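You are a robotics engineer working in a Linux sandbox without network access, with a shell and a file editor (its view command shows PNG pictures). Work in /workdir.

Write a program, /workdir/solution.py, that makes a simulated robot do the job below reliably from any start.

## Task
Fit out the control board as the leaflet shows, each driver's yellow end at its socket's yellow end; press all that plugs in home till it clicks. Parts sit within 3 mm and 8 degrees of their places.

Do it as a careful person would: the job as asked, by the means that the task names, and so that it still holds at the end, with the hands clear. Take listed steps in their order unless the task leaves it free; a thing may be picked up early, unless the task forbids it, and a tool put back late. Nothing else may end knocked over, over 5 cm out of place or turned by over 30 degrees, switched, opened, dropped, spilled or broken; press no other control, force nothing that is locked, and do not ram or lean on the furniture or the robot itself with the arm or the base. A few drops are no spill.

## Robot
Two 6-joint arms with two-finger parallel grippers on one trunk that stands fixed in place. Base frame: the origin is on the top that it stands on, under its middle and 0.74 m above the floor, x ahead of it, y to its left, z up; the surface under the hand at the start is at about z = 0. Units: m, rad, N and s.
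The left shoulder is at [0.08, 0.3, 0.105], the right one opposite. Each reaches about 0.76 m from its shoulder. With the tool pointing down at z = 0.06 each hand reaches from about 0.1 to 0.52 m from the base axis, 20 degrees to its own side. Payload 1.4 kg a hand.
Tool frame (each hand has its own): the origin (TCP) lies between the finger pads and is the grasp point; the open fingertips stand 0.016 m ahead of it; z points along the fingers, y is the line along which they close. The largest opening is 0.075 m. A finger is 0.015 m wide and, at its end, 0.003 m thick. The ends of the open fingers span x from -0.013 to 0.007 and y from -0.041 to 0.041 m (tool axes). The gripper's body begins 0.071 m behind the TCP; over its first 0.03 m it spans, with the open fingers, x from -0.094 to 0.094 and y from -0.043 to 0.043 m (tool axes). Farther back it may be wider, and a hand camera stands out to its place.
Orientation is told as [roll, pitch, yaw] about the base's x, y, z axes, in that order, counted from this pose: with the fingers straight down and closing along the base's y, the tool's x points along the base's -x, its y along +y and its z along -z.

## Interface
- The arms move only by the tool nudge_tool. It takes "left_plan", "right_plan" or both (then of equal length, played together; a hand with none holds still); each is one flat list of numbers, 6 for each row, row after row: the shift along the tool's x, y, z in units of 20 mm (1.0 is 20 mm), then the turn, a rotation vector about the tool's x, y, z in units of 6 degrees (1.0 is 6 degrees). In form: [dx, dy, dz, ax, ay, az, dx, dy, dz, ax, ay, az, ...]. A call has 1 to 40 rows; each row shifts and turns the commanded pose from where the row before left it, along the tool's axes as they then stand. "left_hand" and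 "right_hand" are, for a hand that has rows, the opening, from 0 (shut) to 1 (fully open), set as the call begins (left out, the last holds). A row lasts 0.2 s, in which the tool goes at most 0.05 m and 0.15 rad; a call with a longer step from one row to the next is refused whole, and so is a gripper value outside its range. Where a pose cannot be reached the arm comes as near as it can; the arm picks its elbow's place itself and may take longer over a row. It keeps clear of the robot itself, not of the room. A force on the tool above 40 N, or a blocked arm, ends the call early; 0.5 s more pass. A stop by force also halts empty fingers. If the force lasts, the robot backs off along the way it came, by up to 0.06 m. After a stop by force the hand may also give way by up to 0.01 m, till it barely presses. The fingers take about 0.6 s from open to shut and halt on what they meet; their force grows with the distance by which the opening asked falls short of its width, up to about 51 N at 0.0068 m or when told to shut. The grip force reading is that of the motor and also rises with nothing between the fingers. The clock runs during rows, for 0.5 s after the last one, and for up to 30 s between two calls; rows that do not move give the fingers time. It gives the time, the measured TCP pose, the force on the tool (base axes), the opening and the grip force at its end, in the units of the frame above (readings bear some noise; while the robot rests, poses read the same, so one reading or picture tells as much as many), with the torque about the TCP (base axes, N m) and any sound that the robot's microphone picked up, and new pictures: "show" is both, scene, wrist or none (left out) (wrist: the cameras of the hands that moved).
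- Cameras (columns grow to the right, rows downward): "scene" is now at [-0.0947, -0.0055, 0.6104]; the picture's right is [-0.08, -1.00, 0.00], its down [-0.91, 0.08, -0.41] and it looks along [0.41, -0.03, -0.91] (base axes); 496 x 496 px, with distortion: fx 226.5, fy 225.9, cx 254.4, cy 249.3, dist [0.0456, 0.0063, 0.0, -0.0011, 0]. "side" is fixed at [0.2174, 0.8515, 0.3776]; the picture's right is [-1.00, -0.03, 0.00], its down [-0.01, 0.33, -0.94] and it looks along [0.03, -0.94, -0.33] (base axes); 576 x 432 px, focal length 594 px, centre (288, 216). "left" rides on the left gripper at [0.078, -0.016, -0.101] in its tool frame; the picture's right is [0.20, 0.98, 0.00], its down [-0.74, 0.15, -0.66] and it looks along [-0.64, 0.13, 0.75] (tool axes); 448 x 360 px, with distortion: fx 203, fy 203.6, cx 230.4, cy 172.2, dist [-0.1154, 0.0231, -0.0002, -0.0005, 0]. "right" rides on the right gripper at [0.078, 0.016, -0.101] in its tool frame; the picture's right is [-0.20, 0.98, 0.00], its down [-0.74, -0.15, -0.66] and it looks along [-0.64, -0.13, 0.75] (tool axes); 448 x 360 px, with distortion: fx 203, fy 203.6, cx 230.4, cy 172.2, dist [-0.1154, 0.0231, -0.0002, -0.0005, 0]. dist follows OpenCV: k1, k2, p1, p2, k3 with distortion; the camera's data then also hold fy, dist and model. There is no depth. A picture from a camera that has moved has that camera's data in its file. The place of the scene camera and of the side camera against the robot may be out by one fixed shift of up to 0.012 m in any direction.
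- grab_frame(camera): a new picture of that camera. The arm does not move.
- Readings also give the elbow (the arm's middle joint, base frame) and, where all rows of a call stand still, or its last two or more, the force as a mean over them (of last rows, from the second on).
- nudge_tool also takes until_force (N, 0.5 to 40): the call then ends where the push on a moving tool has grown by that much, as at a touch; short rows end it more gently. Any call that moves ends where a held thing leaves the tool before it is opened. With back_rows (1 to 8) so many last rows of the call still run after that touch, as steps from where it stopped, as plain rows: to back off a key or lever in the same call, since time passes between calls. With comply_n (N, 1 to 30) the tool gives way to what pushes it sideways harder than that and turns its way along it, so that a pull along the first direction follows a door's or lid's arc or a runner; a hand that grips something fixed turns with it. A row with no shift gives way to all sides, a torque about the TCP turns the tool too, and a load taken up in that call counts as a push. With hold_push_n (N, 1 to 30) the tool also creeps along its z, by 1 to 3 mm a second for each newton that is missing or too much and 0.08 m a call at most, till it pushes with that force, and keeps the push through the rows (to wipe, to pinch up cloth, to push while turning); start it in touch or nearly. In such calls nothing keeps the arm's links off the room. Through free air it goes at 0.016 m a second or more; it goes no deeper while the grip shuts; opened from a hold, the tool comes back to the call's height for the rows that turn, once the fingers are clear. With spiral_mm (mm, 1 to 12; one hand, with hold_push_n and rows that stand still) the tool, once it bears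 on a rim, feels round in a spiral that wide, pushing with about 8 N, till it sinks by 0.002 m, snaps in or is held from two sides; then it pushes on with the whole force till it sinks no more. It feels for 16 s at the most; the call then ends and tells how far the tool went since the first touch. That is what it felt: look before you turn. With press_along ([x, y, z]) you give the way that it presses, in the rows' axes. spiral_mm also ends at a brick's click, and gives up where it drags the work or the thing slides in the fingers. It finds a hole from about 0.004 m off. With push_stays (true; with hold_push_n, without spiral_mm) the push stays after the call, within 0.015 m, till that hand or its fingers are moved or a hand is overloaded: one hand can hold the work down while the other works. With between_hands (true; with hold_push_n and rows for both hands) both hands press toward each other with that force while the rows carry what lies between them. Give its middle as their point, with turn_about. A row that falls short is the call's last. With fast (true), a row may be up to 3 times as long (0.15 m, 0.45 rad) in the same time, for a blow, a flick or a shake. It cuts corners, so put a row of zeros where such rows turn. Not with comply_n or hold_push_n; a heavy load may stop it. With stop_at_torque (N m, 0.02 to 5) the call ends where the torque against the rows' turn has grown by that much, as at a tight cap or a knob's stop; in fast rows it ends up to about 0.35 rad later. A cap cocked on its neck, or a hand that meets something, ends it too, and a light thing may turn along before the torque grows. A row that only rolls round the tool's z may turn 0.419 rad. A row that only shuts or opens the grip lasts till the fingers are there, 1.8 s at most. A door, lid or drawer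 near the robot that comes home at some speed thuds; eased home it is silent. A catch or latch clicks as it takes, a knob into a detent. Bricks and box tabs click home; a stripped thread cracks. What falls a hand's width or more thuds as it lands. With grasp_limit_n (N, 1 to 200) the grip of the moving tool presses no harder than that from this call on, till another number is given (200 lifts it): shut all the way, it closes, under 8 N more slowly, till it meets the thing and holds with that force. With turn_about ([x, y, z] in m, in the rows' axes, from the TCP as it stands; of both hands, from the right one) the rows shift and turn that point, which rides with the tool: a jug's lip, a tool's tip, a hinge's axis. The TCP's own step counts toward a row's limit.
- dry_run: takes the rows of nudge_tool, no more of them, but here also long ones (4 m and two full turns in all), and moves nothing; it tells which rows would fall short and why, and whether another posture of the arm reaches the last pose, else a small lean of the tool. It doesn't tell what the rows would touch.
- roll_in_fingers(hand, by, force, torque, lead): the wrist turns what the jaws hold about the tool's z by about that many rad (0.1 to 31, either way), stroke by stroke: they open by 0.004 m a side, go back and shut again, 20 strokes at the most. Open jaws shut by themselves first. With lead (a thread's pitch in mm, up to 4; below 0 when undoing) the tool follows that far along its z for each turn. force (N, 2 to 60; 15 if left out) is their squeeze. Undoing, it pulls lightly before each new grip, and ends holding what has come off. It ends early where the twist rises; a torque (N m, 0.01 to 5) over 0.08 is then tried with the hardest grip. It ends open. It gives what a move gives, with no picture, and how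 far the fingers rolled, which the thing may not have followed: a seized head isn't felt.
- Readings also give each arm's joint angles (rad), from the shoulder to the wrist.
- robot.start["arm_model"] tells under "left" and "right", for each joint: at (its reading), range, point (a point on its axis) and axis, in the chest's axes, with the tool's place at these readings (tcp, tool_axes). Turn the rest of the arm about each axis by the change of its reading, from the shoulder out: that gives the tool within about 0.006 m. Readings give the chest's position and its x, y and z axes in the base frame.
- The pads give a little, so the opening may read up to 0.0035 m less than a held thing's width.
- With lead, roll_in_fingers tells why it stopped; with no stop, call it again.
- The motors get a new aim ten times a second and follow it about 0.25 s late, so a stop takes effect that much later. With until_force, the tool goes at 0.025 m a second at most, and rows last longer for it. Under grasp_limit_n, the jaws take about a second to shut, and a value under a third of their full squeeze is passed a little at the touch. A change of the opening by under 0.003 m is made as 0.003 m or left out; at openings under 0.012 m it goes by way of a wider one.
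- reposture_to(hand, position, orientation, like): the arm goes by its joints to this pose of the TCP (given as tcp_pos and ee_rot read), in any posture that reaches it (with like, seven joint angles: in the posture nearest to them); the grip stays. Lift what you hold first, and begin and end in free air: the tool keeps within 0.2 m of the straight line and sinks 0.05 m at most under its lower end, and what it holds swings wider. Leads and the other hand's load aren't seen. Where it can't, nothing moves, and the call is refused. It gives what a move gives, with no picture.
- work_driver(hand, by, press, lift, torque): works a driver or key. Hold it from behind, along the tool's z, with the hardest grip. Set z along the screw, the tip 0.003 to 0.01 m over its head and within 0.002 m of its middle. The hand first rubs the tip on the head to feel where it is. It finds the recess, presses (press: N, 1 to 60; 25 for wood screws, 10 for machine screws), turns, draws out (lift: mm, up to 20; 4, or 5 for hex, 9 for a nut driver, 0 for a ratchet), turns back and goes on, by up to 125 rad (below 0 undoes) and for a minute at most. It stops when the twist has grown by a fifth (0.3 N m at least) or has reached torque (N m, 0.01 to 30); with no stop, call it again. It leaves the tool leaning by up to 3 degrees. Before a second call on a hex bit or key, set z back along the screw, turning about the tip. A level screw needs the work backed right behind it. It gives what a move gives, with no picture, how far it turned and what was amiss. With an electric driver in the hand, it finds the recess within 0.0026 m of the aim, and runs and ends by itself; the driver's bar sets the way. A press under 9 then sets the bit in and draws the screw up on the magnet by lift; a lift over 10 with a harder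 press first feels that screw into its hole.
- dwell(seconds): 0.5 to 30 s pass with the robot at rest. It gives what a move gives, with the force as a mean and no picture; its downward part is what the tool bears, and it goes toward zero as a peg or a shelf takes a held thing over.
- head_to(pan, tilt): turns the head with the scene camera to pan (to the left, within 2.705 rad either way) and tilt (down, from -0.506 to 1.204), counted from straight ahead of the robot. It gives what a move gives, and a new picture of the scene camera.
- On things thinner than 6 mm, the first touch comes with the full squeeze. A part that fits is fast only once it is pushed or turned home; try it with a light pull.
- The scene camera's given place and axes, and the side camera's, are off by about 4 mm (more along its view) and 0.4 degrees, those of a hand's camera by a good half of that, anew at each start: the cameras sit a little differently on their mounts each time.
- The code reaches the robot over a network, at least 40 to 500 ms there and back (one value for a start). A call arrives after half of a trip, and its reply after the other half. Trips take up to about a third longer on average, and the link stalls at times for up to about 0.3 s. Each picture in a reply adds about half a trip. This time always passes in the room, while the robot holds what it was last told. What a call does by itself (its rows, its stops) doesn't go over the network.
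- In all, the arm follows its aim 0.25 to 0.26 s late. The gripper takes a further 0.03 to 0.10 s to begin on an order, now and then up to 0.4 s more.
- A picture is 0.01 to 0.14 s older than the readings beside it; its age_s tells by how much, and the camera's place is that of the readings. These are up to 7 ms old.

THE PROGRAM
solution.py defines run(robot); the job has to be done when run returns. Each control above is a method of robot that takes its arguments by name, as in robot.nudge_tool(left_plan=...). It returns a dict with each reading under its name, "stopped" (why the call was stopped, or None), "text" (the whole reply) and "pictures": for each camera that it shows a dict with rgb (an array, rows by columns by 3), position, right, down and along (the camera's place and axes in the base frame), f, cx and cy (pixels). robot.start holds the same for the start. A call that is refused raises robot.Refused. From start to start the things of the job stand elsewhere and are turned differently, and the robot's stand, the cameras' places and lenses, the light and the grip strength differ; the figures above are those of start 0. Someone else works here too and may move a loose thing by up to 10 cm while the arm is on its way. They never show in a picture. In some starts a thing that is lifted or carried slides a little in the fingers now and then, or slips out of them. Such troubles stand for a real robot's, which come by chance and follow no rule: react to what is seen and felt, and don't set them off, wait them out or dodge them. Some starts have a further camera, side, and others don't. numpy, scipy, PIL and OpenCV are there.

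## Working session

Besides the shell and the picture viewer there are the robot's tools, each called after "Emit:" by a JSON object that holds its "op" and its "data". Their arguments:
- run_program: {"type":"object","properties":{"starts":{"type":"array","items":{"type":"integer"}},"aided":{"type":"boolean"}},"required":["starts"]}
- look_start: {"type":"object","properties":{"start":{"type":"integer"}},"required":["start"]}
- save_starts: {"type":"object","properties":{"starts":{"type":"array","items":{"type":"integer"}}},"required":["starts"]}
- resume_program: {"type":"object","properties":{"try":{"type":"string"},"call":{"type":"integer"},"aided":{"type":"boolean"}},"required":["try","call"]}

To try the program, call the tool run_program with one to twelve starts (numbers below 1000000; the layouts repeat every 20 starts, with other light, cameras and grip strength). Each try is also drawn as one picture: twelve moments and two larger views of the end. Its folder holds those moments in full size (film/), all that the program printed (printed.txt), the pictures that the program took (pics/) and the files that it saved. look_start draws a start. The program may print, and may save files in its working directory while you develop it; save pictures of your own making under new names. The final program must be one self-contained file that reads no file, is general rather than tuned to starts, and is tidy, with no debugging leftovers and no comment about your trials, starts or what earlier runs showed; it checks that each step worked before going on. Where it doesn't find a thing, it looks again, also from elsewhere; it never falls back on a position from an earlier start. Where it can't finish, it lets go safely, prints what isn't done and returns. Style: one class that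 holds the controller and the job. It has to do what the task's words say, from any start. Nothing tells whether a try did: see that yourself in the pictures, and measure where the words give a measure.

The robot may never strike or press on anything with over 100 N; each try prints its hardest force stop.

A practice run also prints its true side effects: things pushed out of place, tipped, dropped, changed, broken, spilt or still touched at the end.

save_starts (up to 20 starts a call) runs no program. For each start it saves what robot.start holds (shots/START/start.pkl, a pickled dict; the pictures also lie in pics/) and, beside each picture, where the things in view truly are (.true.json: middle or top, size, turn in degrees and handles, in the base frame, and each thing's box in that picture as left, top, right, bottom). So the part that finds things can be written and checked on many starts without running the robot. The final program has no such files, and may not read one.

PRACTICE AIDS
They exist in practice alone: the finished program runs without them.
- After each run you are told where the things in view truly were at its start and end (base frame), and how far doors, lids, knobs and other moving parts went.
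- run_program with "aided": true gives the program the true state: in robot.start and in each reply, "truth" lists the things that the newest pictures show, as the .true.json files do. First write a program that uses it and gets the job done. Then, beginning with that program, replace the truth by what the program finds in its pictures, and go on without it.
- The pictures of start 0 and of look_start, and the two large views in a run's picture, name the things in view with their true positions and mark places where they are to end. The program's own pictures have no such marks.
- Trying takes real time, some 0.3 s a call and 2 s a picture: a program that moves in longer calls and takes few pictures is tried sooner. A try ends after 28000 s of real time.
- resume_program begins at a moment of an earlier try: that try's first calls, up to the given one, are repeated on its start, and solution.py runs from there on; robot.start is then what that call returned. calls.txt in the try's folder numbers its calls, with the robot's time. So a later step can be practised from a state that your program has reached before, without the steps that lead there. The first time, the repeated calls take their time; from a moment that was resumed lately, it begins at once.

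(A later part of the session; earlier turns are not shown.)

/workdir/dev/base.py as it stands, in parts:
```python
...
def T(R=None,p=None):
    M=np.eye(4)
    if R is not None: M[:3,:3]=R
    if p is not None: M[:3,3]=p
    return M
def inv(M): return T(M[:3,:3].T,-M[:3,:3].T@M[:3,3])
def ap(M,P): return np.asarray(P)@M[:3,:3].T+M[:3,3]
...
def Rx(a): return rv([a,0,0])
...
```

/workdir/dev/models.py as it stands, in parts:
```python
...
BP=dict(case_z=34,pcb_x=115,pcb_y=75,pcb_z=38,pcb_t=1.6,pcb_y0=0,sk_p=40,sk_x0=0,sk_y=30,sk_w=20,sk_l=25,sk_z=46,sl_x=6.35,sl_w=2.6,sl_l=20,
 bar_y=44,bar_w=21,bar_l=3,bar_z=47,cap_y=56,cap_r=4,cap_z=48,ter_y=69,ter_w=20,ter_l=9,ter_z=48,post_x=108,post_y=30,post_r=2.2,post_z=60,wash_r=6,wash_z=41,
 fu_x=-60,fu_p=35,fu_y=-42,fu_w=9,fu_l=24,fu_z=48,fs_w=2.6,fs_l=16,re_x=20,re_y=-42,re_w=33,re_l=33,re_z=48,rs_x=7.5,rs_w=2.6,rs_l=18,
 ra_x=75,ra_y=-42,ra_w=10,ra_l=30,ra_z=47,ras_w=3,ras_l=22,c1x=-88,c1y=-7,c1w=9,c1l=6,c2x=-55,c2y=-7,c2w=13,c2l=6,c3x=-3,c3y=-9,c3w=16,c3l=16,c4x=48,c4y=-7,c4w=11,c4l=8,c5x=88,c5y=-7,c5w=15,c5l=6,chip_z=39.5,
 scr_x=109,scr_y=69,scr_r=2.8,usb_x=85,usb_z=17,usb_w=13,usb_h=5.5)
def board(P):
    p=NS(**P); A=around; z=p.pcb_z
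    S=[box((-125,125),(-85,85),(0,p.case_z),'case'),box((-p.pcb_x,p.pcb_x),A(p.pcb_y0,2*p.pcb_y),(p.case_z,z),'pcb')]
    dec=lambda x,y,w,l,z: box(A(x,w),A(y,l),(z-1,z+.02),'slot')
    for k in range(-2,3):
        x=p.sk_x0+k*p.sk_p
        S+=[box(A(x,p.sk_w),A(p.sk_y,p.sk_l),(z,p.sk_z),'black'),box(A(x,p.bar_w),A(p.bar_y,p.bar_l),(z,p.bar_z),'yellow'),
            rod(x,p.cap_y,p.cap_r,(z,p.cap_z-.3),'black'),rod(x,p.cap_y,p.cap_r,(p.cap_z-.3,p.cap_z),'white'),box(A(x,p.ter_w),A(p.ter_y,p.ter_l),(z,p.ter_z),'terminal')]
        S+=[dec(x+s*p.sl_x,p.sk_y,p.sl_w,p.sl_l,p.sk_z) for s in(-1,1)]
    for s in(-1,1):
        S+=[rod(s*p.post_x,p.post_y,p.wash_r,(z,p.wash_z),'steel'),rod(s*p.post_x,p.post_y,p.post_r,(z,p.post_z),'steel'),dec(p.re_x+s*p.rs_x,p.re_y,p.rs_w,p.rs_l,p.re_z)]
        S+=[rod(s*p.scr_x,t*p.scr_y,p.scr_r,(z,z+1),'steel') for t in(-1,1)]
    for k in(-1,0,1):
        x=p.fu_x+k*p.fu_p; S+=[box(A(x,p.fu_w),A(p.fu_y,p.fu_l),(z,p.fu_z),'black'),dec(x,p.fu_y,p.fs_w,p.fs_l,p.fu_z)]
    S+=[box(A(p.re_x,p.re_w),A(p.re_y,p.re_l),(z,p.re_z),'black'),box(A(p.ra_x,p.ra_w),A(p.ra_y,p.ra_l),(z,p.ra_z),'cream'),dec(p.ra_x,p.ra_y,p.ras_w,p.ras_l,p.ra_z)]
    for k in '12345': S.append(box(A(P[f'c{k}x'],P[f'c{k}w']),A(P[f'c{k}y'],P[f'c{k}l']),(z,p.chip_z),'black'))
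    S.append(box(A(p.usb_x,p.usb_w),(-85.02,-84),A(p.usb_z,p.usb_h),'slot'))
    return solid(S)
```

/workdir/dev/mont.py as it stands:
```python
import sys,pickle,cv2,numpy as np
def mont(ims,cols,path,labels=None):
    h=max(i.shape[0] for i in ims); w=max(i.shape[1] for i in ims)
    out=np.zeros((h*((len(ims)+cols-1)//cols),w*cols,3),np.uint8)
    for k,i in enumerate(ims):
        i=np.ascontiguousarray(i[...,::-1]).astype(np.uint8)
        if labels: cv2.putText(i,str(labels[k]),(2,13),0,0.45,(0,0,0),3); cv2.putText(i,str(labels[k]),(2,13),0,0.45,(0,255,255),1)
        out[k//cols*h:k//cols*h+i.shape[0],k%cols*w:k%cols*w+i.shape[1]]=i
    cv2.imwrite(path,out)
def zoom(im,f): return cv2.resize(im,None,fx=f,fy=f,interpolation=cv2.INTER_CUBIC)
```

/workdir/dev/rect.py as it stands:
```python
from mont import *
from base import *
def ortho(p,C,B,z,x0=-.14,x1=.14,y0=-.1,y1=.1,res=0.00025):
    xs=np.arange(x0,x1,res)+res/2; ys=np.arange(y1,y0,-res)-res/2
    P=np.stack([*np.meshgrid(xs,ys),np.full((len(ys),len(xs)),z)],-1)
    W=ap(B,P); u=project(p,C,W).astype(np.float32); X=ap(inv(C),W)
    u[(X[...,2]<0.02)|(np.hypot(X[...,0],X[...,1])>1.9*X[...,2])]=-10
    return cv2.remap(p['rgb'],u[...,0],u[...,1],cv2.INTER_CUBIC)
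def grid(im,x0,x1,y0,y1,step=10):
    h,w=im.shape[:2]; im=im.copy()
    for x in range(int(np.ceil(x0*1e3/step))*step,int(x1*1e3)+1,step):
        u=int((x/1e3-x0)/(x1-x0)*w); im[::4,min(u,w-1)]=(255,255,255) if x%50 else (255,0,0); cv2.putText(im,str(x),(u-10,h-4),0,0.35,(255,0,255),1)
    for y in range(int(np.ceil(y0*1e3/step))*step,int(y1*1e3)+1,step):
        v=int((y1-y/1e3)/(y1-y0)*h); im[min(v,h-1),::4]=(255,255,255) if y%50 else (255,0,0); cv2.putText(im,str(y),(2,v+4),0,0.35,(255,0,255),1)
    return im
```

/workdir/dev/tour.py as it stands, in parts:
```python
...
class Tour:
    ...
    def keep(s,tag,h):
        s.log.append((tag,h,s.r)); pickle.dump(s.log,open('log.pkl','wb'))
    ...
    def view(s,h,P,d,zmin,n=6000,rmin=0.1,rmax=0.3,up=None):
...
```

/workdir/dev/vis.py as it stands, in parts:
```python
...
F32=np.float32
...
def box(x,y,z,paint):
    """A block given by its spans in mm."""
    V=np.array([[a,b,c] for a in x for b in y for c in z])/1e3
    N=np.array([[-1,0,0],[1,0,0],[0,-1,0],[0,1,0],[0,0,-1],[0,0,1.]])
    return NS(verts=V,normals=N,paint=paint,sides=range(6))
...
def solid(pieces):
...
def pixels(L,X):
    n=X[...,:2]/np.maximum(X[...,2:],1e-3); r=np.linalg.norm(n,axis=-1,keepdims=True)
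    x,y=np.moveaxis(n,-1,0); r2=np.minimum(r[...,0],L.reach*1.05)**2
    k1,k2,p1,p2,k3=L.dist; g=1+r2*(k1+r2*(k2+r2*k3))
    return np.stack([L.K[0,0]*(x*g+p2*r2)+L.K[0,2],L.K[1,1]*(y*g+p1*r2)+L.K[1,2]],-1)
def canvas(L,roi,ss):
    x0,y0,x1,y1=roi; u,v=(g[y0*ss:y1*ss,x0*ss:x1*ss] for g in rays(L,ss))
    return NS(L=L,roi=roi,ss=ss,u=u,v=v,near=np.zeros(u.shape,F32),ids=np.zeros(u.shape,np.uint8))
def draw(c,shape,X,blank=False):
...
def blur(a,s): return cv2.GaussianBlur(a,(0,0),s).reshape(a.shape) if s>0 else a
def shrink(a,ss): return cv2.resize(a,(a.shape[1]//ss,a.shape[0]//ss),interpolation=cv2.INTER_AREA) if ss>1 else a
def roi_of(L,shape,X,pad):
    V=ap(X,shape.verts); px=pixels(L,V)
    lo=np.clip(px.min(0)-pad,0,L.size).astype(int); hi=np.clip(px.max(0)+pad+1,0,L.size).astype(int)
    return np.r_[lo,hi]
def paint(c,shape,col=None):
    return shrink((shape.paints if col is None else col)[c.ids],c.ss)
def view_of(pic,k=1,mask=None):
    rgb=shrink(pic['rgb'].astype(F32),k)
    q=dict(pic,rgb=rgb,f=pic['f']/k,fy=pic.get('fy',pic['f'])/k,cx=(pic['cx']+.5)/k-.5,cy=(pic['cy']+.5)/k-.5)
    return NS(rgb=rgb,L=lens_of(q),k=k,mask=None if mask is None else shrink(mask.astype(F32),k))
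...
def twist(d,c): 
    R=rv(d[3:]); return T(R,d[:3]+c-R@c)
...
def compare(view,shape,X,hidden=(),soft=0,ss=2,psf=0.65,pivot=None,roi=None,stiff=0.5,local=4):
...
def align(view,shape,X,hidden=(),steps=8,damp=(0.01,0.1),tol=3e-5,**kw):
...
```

View /workdir/v/a.png

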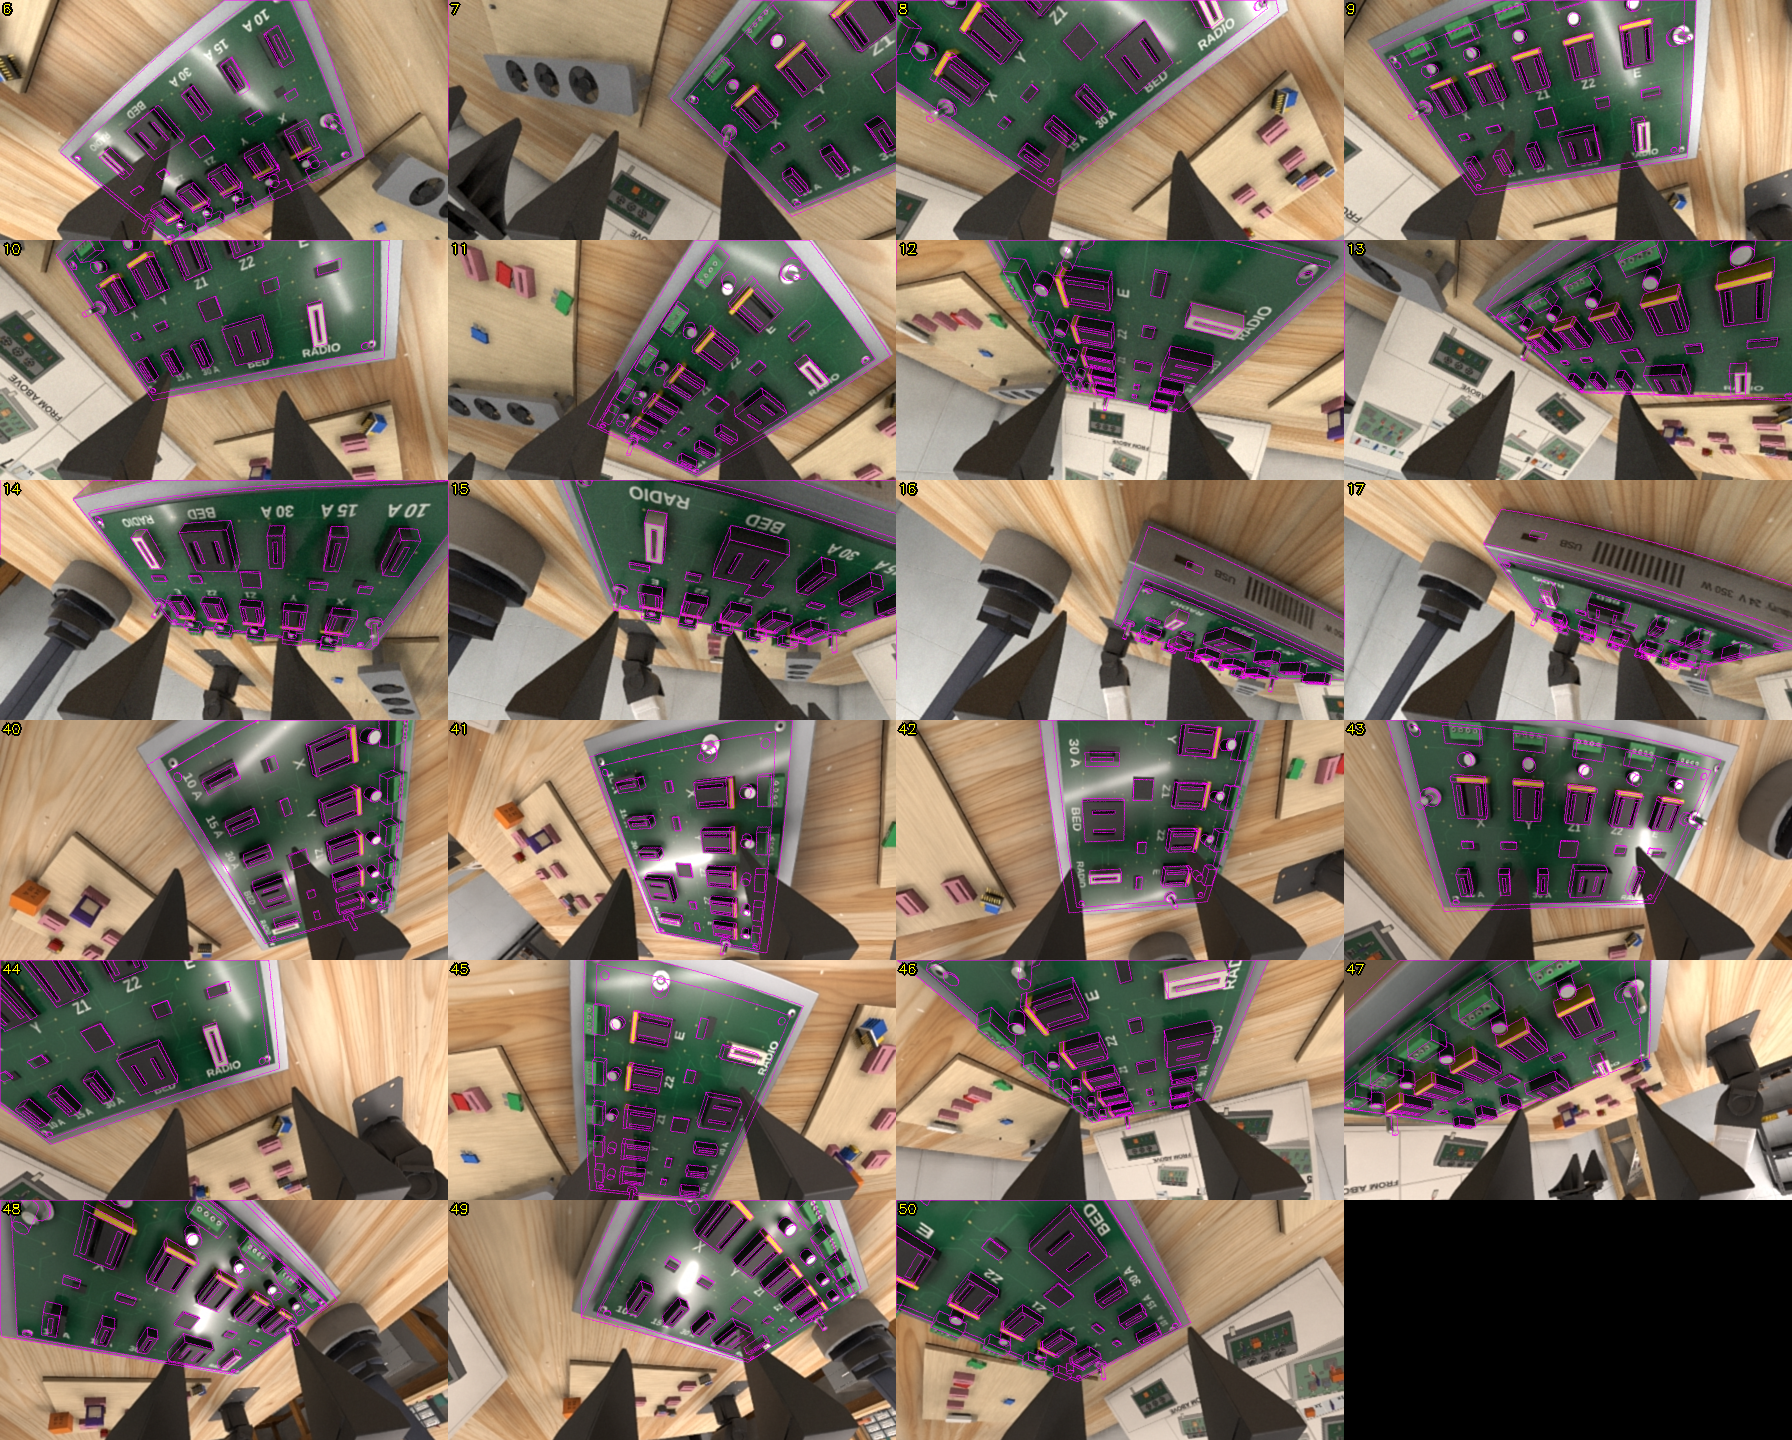

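```bash
cd /workdir/dev; cat > shapefit.py <<'EOF'
from vis import *
from mont import *
def synth(view,S,X,hidden,m,ss):
    c=draw(canvas(view.L,m.roi,ss),S,X)
    for sh,Y in hidden: draw(c,sh,Y,True)
    col=np.zeros((len(S.keys),4),F32); col[:,:3]=S.paints*m.gain; col[m.ks,:3]=m.col; col[0]=(0,0,0,1); col[1]=0
    z=blur(shrink(col[c.ids],ss),m.s); return z[...,:3]+z[...,3:]*m.bg
def shape_step(build,P,free,obs,soft=0,ss=2,h=0.3,sig=2.0,P0=None,**kw):
    S=build(P); n=len(free); H=np.zeros((n,n)); g=np.zeros(n); keep=[]
    var=[(build(dict(P,**{k:P[k]+h})),build(dict(P,**{k:P[k]-h}))) for k in free]
    for o in obs:
        m=compare(o.view,S,o.X,o.hidden,soft=soft,ss=ss,**kw)
        if m is None: keep.append(None); continue
        Js=np.stack([((synth(o.view,a,o.X,o.hidden,m,ss)-synth(o.view,b,o.X,o.hidden,m,ss))[m.sel]/(2*h)).ravel() for a,b in var],-1)
        w=np.repeat(m.wt[m.sel],3).astype(F32); Jw=Js*w[:,None]
        Hp=m.H+np.diag([1e4]*3+[100]*3); Hsp=Jw.T@m.J; K=np.linalg.solve(Hp,Hsp.T)
        H+=Jw.T@Js-Hsp@K; g+=Jw.T@m.r[m.sel].ravel()-K.T@m.g; keep.append((m,Hp,K)); o.cost=m.cost
    pri=np.array([(P0 or P)[k]-P[k] for k in free])
    d=np.linalg.solve(H+np.eye(n)/sig**2,g+pri/sig**2)
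    for o,k in zip(obs,keep):
        if k: o.X=twist(np.linalg.solve(k[1],k[0].g)-k[2]@d,k[0].pivot)@o.X
    P=dict(P)
    for k,x in zip(free,d): P[k]=round(float(P[k]+x),2)
    return P,d,np.sqrt(np.diag(np.linalg.inv(H+np.eye(n)/sig**2)))
def overlay(view,S,X,f=4,roi=None,hidden=()):
    roi=roi_of(view.L,S,X,8) if roi is None else roi
    c=draw(canvas(view.L,roi,f),S,X)
    for sh,Y in hidden: draw(c,sh,Y,True)
    im=zoom(view.rgb[roi[1]:roi[3],roi[0]:roi[2]],f).clip(0,255).astype(np.uint8)
    e=(c.ids!=np.roll(c.ids,1,0))|(c.ids!=np.roll(c.ids,1,1)); im[e]=im[e]//3+np.array((170,0,170),np.uint8); return im
EOF
cat > fitb2.py <<'EOF'
from shapefit import *
from models import *
L=pickle.load(open('../runs/004_start0/log.pkl','rb')); masks=pickle.load(open('masks.pkl','rb')); Xs=pickle.load(open('bposes.pkl','rb'))
P=dict(BP,usb_x=90,post_x=105,post_y=28,sk_y=28,bar_y=41.5,cap_y=53,ter_y=68,fu_y=-44,re_y=-44,ra_y=-44); free=[k for k in P if k not in('pcb_t','pcb_z')]
obs=[NS(X=X,hidden=(),i=i) for i,X in Xs.items()]
for it,(k,soft) in enumerate([(2,1.0)]*6+[(2,0)]*4+[(1,0)]*3):
    t=time.time()
    for o in obs:
        h=L[o.i][1]; o.view=view_of(L[o.i][2]['pictures'][h],k,masks[h])
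        o.X,_=align(o.view,board(P),o.X,soft=soft,steps=3)
    P,d,sd=shape_step(board,P,free,obs,soft=soft,h=0.25*k*(1+soft),sig=0.7)
    print(it,'%.0fs'%(time.time()-t),abs(d).max(),np.mean([o.cost for o in obs]),flush=True)
    pickle.dump((P,{o.i:o.X for o in obs}),open('bfit.pkl','wb'))
print(P); print({o.i:round(o.cost,2) for o in obs})
EOF
python3 fitb2.py
```

```text
0 20s 1.140484165293467 1.1459921054218127
1 21s 1.113685118200051 1.087259238180907
2 21s 0.9800814970220025 1.0435048600901728
3 20s 0.8576752783999084 1.0162669549817624
4 20s 0.6842218782861949 0.9897846838702327
5 21s 0.5796454886876113 0.9678453595741935
6 20s 0.44249410386328325 1.2064438669577888
7 19s 0.5960104339715984 1.1877817718879036
8 19s 0.5415131336813472 1.1627313365106997
9 19s 0.5555540014618114 1.146057147046794
10 45s 0.2147033059706173 0.9111219618631445
11 45s 0.19722956029269342 0.8930450004080067
12 47s 0.16467747060578344 0.8782958751139434
{'case_z': 34.14, 'pcb_x': 116.85, 'pcb_y': 75.7, 'pcb_z': 38, 'pcb_t': 1.6, 'pcb_y0': 1.31, 'sk_p': 37.82, 'sk_x0': -0.6, 'sk_y': 29.04, 'sk_w': 21.23, 'sk_l': 28.82, 'sk_z': 46.81, 'sl_x': 6.69, 'sl_w': 3.03, 'sl_l': 22.21, 'bar_y': 41.85, 'bar_w': 21.3, 'bar_l': 3.22, 'bar_z': 47.06, 'cap_y': 54.28, 'cap_r': 3.86, 'cap_z': 47.35, 'ter_y': 70.0, 'ter_w': 19.35, 'ter_l': 8.91, 'ter_z': 49.06, 'post_x': 106.5, 'post_y': 29.01, 'post_r': 2.33, 'post_z': 54.87, 'wash_r': 5.45, 'wash_z': 41.08, 'fu_x': -59.26, 'fu_p': 33.52, 'fu_y': -43.45, 'fu_w': 10.8, 'fu_l': 24.98, 'fu_z': 48.4, 'fs_w': 2.76, 'fs_l': 17.48, 're_x': 22.29, 're_y': -43.64, 're_w': 32.51, 're_l': 32.99, 're_z': 49.87, 'rs_x': 8.39, 'rs_w': 3.06, 'rs_l': 17.5, 'ra_x': 74.93, 'ra_y': -43.61, 'ra_w': 9.73, 'ra_l': 29.72, 'ra_z': 47.31, 'ras_w': 2.81, 'ras_l': 23.37, 'c1x':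 -83.99, 'c1y': -11.84, 'c1w': 8.27, 'c1l': 6.34, 'c2x': -52.9, 'c2y': -10.84, 'c2w': 12.56, 'c2l': 6.47, 'c3x': -2.79, 'c3y': -10.76, 'c3w': 16.79, 'c3l': 17.21, 'c4x': 45.51, 'c4y': -10.86, 'c4w': 10.63, 'c4l': 8.71, 'c5x': 85.59, 'c5y': -10.92, 'c5w': 14.95, 'c5l': 6.55, 'chip_z': 39.42, 'scr_x': 109.72, 'scr_y': 69.02, 'scr_r': 1.48, 'usb_x': 90.6, 'usb_z': 15.43, 'usb_w': 13.37, 'usb_h': 5.5}
{6: 0.98, 7: 0.66, 8: 0.78, 9: 0.97, 10: 0.74, 11: 0.69, 12: 0.68, 13: 1.02, 14: 0.9, 15: 0.79, 16: 1.13, 17: 1.44, 40: 0.83, 41: 1.35, 42: 0.78, 43: 0.73, 44: 0.67, 45: 1.2, 46: 0.73, 47: 0.7, 48: 0.79, 49: 0.96, 50: 0.68}
```

```bash
cd /workdir/dev; cat > fitb3.py <<'EOF'
from shapefit import *
from models import *
from rect import ortho,grid
L=pickle.load(open('../runs/004_start0/log.pkl','rb')); masks=pickle.load(open('masks.pkl','rb')); P,Xs=pickle.load(open('bfit.pkl','rb'))
S=board(P); ims=[]
for i in (9,43,14,47,16,17):
    h=L[i][1]; v=view_of(L[i][2]['pictures'][h],1,masks[h])
    X,m=align(v,S,Xs[i],steps=15); c=ap(X,[0,0,.04]); u=int(np.clip(pixels(v.L,c)[0]-150,0,148))
    ims.append(overlay(v,S,X,3,np.array([u,0,u+300,170])))
mont(ims,2,'../v/a.png')
EOF
python3 fitb3.py
```

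```text
(no output)
```

View /workdir/v/a.png

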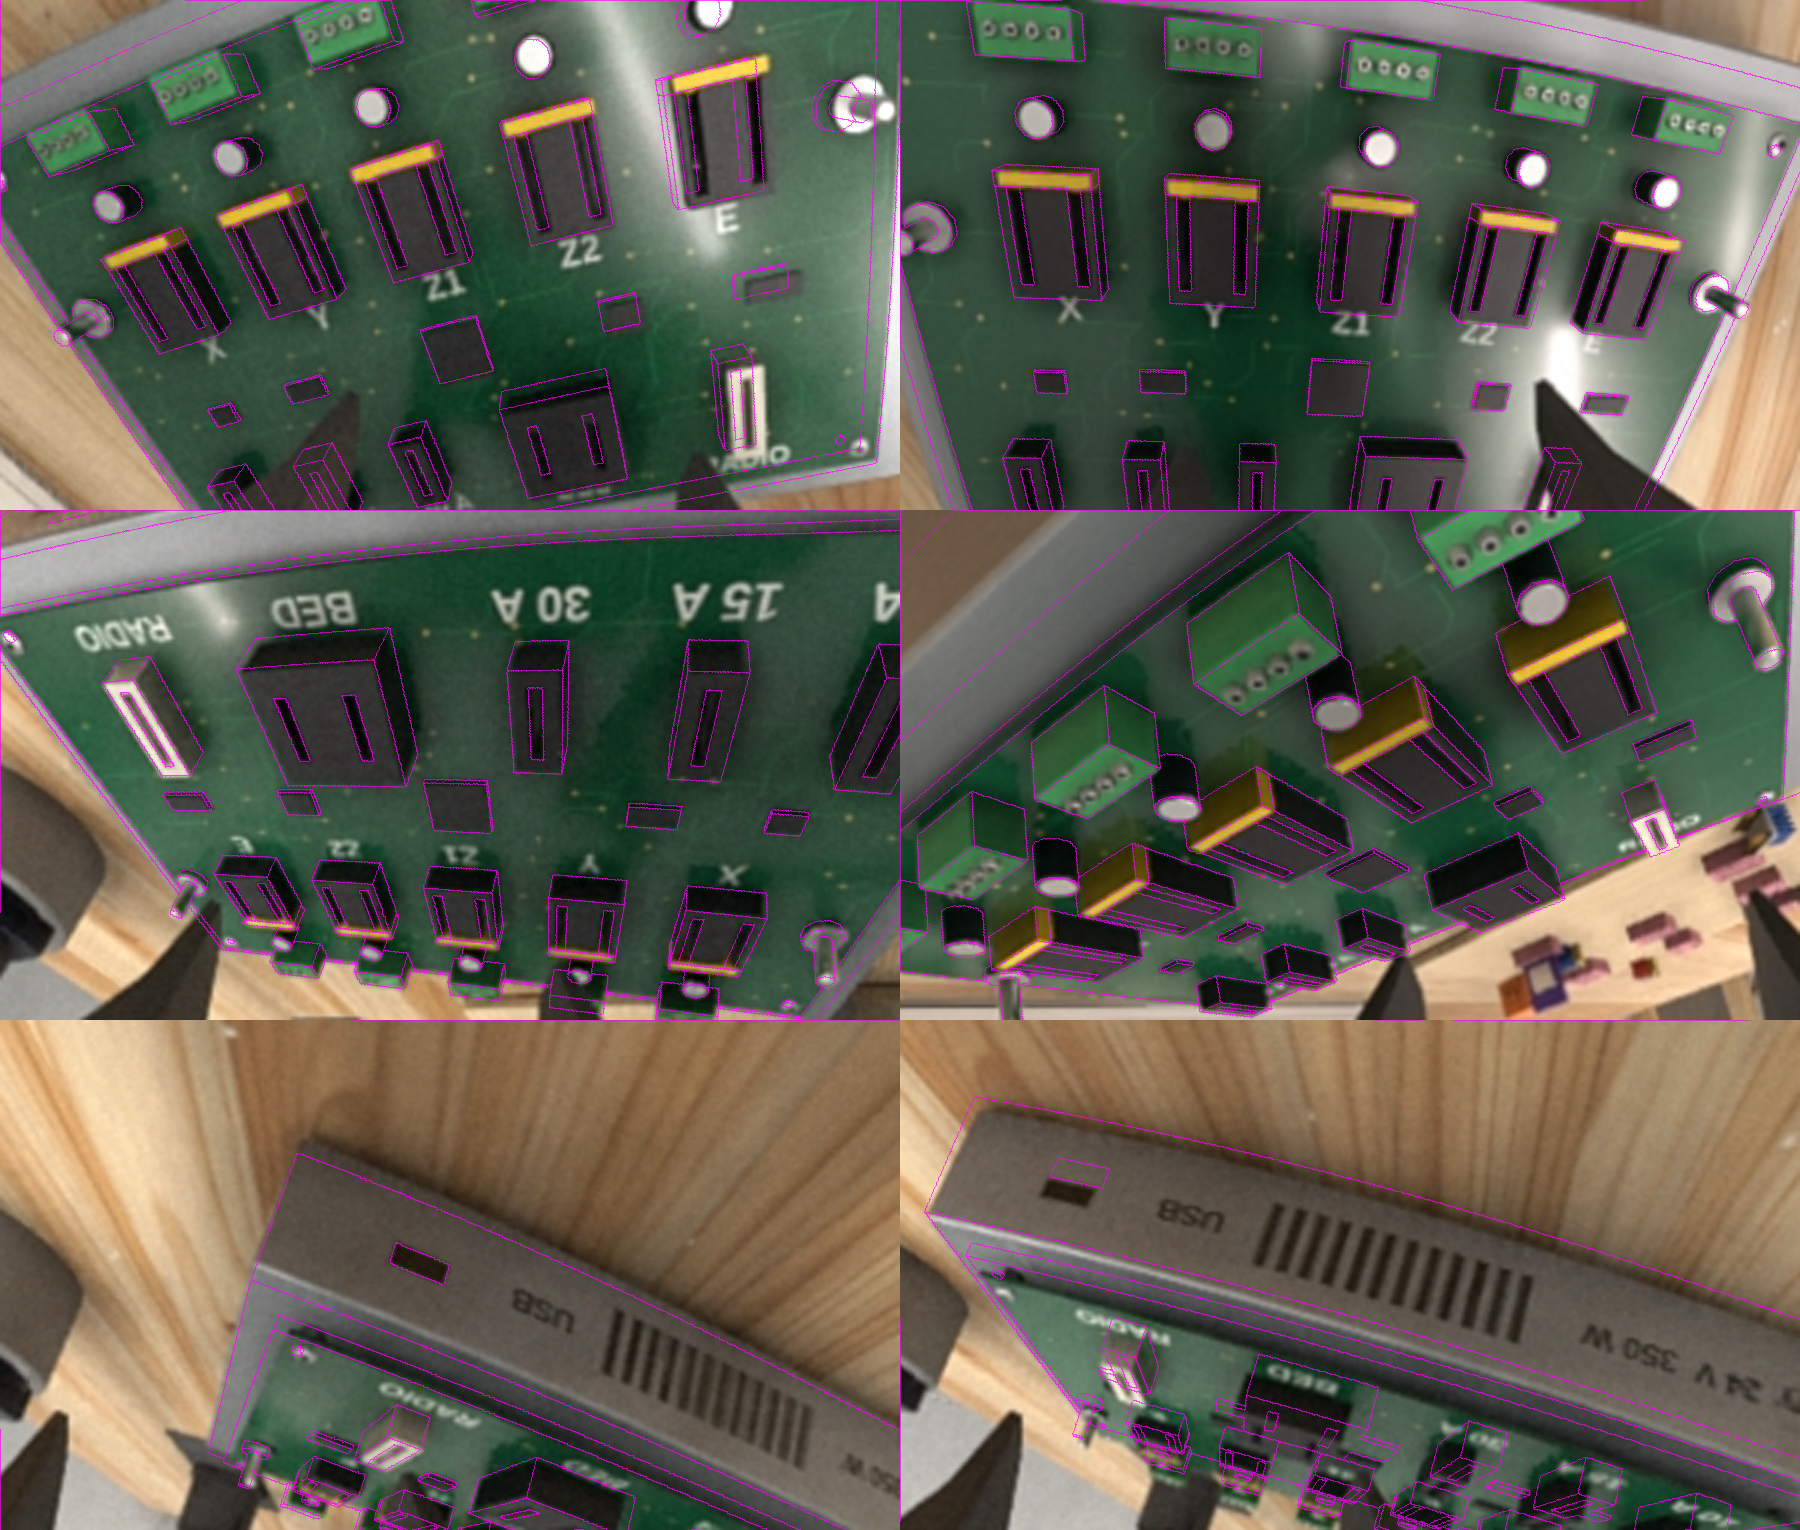

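```bash
cd /workdir/dev; cat >> vis.py <<'EOF'
def flow(L,P,pivot):
    """Pixels of camera points and how they move with a twist about the pivot."""
    px=pixels(L,P); J=np.empty((len(P),2,6))
    for k in range(6): J[...,k]=(pixels(L,ap(twist(np.eye(6)[k]*1e-4,pivot),P))-px)/1e-4
    return px,J
def traits(rgb):
    g=rgb.mean(-1,keepdims=True)
    return np.concatenate([(rgb[...,:2]-rgb[...,1:])*(110/(g+35)),45*np.log(g+18)],-1).astype(F32)
def lock(view,shape,marks,X,hidden=(),reach=10,half=0.015,slack=(0.01,0.06)):
    L=view.L; roi=np.array([0,0,*L.size]); c=draw(canvas(L,roi,2),shape,X)
    for sh,Y in hidden: draw(c,sh,Y,True)
    col=shape.paints*np.array([1 if k[1]==5 else 0.6 for k in shape.keys],F32)[:,None]; col[0]=(190,155,120)
    ok=1-shrink((c.ids==1).astype(F32),2)
    if view.mask is not None: ok=ok*(1-view.mask)
    want=traits(blur(paint(c,shape,col),0.8)); have=cv2.copyMakeBorder(traits(blur(view.rgb,0.5)),*[reach]*4,cv2.BORDER_REPLICATE)
    P=ap(X,marks); px=pixels(L,P); got=[]
    for p,(u,v) in zip(P,px):
        n=int(np.clip(half*L.K[0,0]/max(p[2],0.01),5,22))
        if p[2]<0.03 or not(2<u<L.size[0]-3 and 2<v<L.size[1]-3): continue
        x0,y0,x1,y1=max(int(u)-n,0),max(int(v)-n,0),min(int(u)+n+1,L.size[0]),min(int(v)+n+1,L.size[1])
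        if ok[y0:y1,x0:x1].mean()<0.9: continue
        sc=cv2.matchTemplate(have[y0:y1+2*reach,x0:x1+2*reach],want[y0:y1,x0:x1],cv2.TM_CCOEFF_NORMED)
        j,i=np.unravel_index(sc.argmax(),sc.shape)
        if sc[j,i]<0.4 or not(0<i<2*reach and 0<j<2*reach): continue
        peak=lambda a,b,c:(a-c)/(2*(a-2*b+c)-1e-9)
        got.append([*p,u+i-reach+peak(*sc[j,i-1:i+2]),v+j-reach+peak(*sc[j-1:j+2,i])])
    if len(got)<4: return X,0
    got=np.array(got); P,seen=got[:,:3],got[:,3:]; pivot=P.mean(0); px,J=flow(L,P,pivot); r=seen-px
    D=np.diag(1/np.repeat(slack,3)**2); rng=np.random.default_rng(0)
    pick=np.array([rng.choice(len(P),3,replace=False) for _ in range(150)]); A=J[pick].reshape(-1,6,6)
    ds=np.linalg.solve(A.transpose(0,2,1)@A+D,A.transpose(0,2,1)@r[pick].reshape(-1,6,1))[...,0]
    e=((r[None]-np.einsum('nij,kj->kni',J,ds))**2).sum(-1)
    d=ds[np.argmin(np.minimum(e,6).sum(1)+0.3*np.einsum('ki,ij,kj->k',ds,D,ds))]; Y=twist(d,pivot)
    for _ in range(5):
        px,J=flow(L,ap(Y,P),pivot); e=((seen-px)**2).sum(-1); w=1/(1+e/1.5)**2
        Y=twist(np.linalg.solve(np.einsum('n,nij,nik->jk',w,J,J)+D,np.einsum('n,nij,ni->j',w,J,seen-px)),pivot)@Y
    return Y@X,int((e<2).sum())
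EOF
python3 - <<'EOF'
s=open('models.py').read()
s=s.replace("(p.case_z,z),'pcb')]","(z-1.6,z),'pcb')]")
s=s.replace("    return solid(S)\n","""    S+=[box(A(p.vent_x+k*p.vent_p,p.vent_w),(-85.02,-84),A(p.vent_z,p.vent_h),'slot') for k in range(12)]
    return solid(S)
def board_marks(P):
    p=NS(**P); M=[(p.sk_x0+k*p.sk_p,y,z) for k in range(-2,3) for y,z in((p.bar_y+4,p.bar_z),(p.sk_y-p.sk_l/2,p.sk_z),(p.ter_y,p.ter_z))]
    M+=[(s*p.post_x,p.post_y,p.wash_z) for s in(-1,1)]+[(s*p.pcb_x,t*p.pcb_y,p.pcb_z) for s in(-1,1) for t in(-1,1)]
    M+=[(p.fu_x+k*p.fu_p,p.fu_y+5,p.fu_z) for k in(-1,0,1)]+[(p.re_x+s*12,p.re_y+10,p.re_z) for s in(-1,1)]+[(p.ra_x,p.ra_y+4,p.ra_z)]
    M+=[(P[f'c{k}x'],P[f'c{k}y'],p.chip_z) for k in '12345']+[(p.usb_x,-85,p.usb_z),(p.vent_x,-85,p.vent_z),(p.vent_x+11*p.vent_p,-85,p.vent_z)]+[(s*125,-85,p.case_z) for s in(-1,1)]
    return np.array(M)/1e3
""")
open('models.py','w').write(s)
EOF
cat > fitb2.py <<'EOF'
from shapefit import *
from models import *
from rect import ortho,grid
L=pickle.load(open('../runs/004_start0/log.pkl','rb')); masks=pickle.load(open('masks.pkl','rb')); P,Xs=pickle.load(open('bfit.pkl','rb'))
k=36/37.82
P={n:round(v*k,2) if not n.endswith('_z') else round(38+(v-38)*k,2) for n,v in P.items()}; P.update(case_z=32,usb_x=90,usb_z=17,usb_h=5.5,usb_w=13,vent_x=-10,vent_p=5,vent_w=2.2,vent_z=16,vent_h=18,scr_r=2.5,pcb_y0=0,sk_x0=0,pcb_x=112,pcb_y=72)
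for n in P:
    if n in('sk_y','bar_y','cap_y','ter_y','post_y','fu_y','re_y','ra_y') or (n[0]=='c' and n[-1]=='y' and len(n)==3): P[n]=round(P[n]-1.2,2)
S=board(P); M=board_marks(P)
for i in Xs:
    h=L[i][1]; v=view_of(L[i][2]['pictures'][h],1,masks[h]); X=Xs[i].copy(); c=ap(X,[0,0,.04]); X[:3,3]+=c*(k-1); ns=[]
    t=time.time()
    for reach in(14,8,4): X,n=lock(v,S,M,X,reach=reach); ns.append(n)
    t=time.time()-t
    X,m=align(v,S,X,steps=4); Xs[i]=X; print(i,ns,'%.2f %.2f'%(t,m.cost),end='; ')
pickle.dump((P,Xs),open('bfit2.pkl','wb'))
ims=[grid(ortho(L[i][2]['pictures'][L[i][1]],inv(Xs[i]),np.eye(4),z,-.135,.135,-.095,.095,res=0.0003),-.135,.135,-.095,.095) for i,z in((9,.032),(43,.032),(6,.038))]
i=16; ims.append(grid(ortho(L[i][2]['pictures'][L[i][1]],inv(Xs[i]),T(Rx(np.pi/2)),.085,-.05,.135,-.02,.06,res=0.000205),-.05,.135,-.02,.06))
mont(ims,2,'../v/a.png')
EOF
python3 fitb2.py
```

```text
6 [17, 18, 18] 0.26 0.95; 7 [13, 14, 14] 0.12 0.67; 8 [12, 11, 12] 0.12 0.79; 9 [26, 28, 28] 0.15 0.77; 10 [21, 20, 22] 0.13 0.76; 11 [26, 27, 26] 0.14 0.75; 12 [26, 26, 24] 0.14 0.69; 13 [30, 30, 31] 0.15 0.66; 14 [27, 26, 26] 0.15 0.89; 15 [25, 26, 26] 0.13 0.81; 16 [23, 21, 23] 0.13 0.96; 17 [25, 21, 22] 0.14 1.09; 40 [18, 17, 18] 0.16 0.82; 41 [20, 23, 23] 0.14 0.88; 42 [15, 14, 15] 0.13 0.85; 43 [24, 26, 24] 0.15 0.74; 44 [17, 18, 18] 0.12 0.68; 45 [21, 24, 24] 0.15 0.77; 46 [25, 25, 25] 0.15 0.75; 47 [29, 29, 29] 0.16 0.72; 48 [25, 26, 27] 0.15 0.75; 49 [23, 23, 21] 0.14 0.95; 50 [19, 20, 21] 0.13 0.67; 
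```

View /workdir/v/a.png

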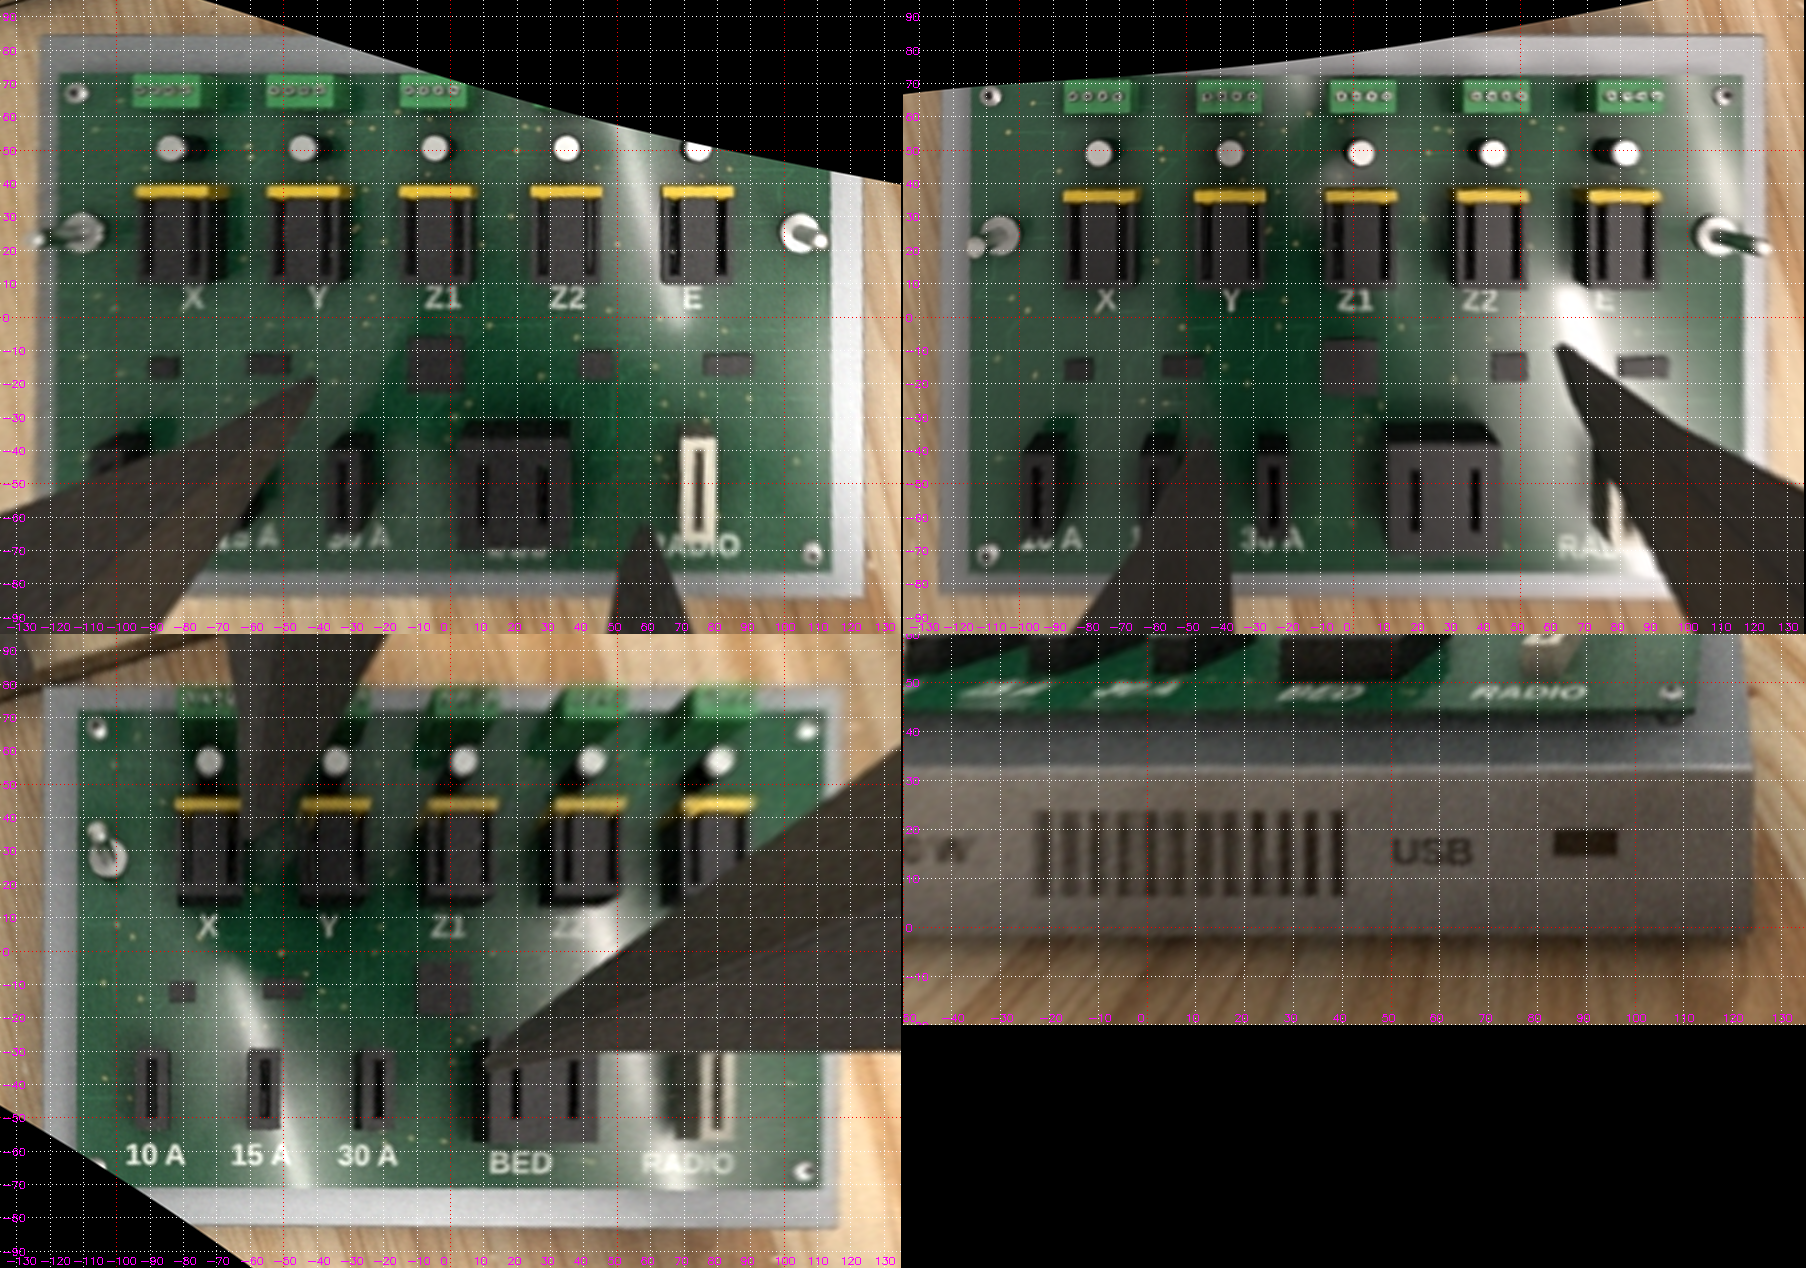

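```bash
cd /workdir/dev; sed -i "s/S=\[box((-125,125),(-85,85),(0,p.case_z),'case')/S=[box((-p.case_x,p.case_x),(-p.case_y,p.case_y),(p.case_z0,p.case_z),'case')/; s/(-85.02,-84)/(-p.case_y-.02,-p.case_y+1)/g" models.py
cat > fitb4.py <<'EOF'
from shapefit import *
from models import *
L=pickle.load(open('../runs/004_start0/log.pkl','rb')); masks=pickle.load(open('masks.pkl','rb')); P,Xs=pickle.load(open('bfit2.pkl','rb'))
P.update(case_x=123.5,case_y=84,case_z0=-1.5,case_z=32.5,vent_x=-20.5,vent_p=5.45,vent_z=15,vent_h=17,vent_w=2.6,post_z=58,scr_x=106,scr_y=66,pcb_y=71.5)
free=[k for k in P if k not in('pcb_t','pcb_z','sk_p')]
obs=[NS(X=X,hidden=(),i=i,view=view_of(L[i][2]['pictures'][L[i][1]],1,masks[L[i][1]])) for i,X in Xs.items()]
for it in range(9):
    t=time.time(); soft=0.8 if it<3 else 0
    for o in obs: o.X,_=align(o.view,board(P),o.X,soft=soft,steps=2)
    Q,d,sd=shape_step(board,P,free,obs,soft=soft,h=0.3,sig=1)
    P={k:round(P[k]+(Q[k]-P[k])*(1.9 if it<8 else 1),2) for k in P}
    print(it,'%.0fs'%(time.time()-t),free[abs(d).argmax()],abs(d).max(),np.mean([o.cost for o in obs]),flush=True)
    pickle.dump((P,{o.i:o.X for o in obs}),open('bfit4.pkl','wb'))
print(P)
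EOF
python3 fitb4.py
```

```text
0 54s vent_z 0.35956564151416825 0.6545576997425245
1 58s post_z 0.21117309007086246 0.6180616163689158
2 59s post_z 0.29025057028809914 0.6060485865758813
3 53s post_z 0.26686523476679586 0.7173602892004926
4 53s post_z 0.3739222215206412 0.7066058749737947
5 53s post_z 0.42543398612578126 0.7050630657569222
6 53s vent_x 0.16498102971591921 0.7025690804357114
7 53s vent_x 0.23474448545121226 0.7038290630216184
8 53s vent_h 0.24210842410184438 0.7066321476646091
{'case_z': 31.81, 'pcb_x': 112.31, 'pcb_y': 72.28, 'pcb_z': 38.0, 'pcb_t': 1.52, 'pcb_y0': 0.07, 'sk_p': 36.0, 'sk_x0': -0.04, 'sk_y': 26.1, 'sk_w': 19.43, 'sk_l': 27.35, 'sk_z': 46.83, 'sl_x': 6.35, 'sl_w': 2.92, 'sl_l': 21.56, 'bar_y': 38.27, 'bar_w': 19.46, 'bar_l': 3.0, 'bar_z': 47.06, 'cap_y': 50.11, 'cap_r': 3.57, 'cap_z': 47.51, 'ter_y': 65.51, 'ter_w': 17.86, 'ter_l': 8.96, 'ter_z': 49.19, 'post_x': 102.12, 'post_y': 26.06, 'post_r': 2.31, 'post_z': 54.37, 'wash_r': 5.44, 'wash_z': 41.22, 'fu_x': -56.09, 'fu_p': 32.01, 'fu_y': -43.05, 'fu_w': 9.25, 'fu_l': 23.27, 'fu_z': 48.16, 'fs_w': 2.94, 'fs_l': 16.78, 're_x': 21.95, 're_y': -43.05, 're_w': 30.33, 're_l': 30.34, 're_z': 49.19, 'rs_x': 8.01, 'rs_w': 2.86, 'rs_l': 16.69, 'ra_x': 72.08, 'ra_y': -43.02, 'ra_w': 9.26, 'ra_l': 28.27, 'ra_z': 47.18, 'ras_w': 2.71, 'ras_l': 22.23, 'c1x': -80.09, 'c1y': -12.97, 'c1w': 7.69, 'c1l': 5.77, 'c2x': -50.09, 'c2y': -11.98, 'c2w': 11.71, 'c2l': 5.83, 'c3x': -2.08, 'c3y': -11.95, 'c3w': 15.71, 'c3l': 15.82, 'c4x': 44.01, 'c4y': -11.97, 'c4w': 9.88, 'c4l': 7.88, 'c5x': 82.09, 'c5y': -12.02, 'c5w': 14.07, 'c5l': 5.99, 'chip_z': 39.83, 'scr_x': 106.17, 'scr_y': 66.08, 'scr_r': 2.91, 'usb_x': 90.55, 'usb_z': 16.3, 'usb_w': 13.35, 'usb_h': 5.53, 'vent_x': -19.74, 'vent_p': 5.15, 'vent_w': 3.36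, 'vent_z': 14.06, 'vent_h': 17.11, 'case_x': 124.49, 'case_y': 84.33, 'case_z0': -2.19}
```

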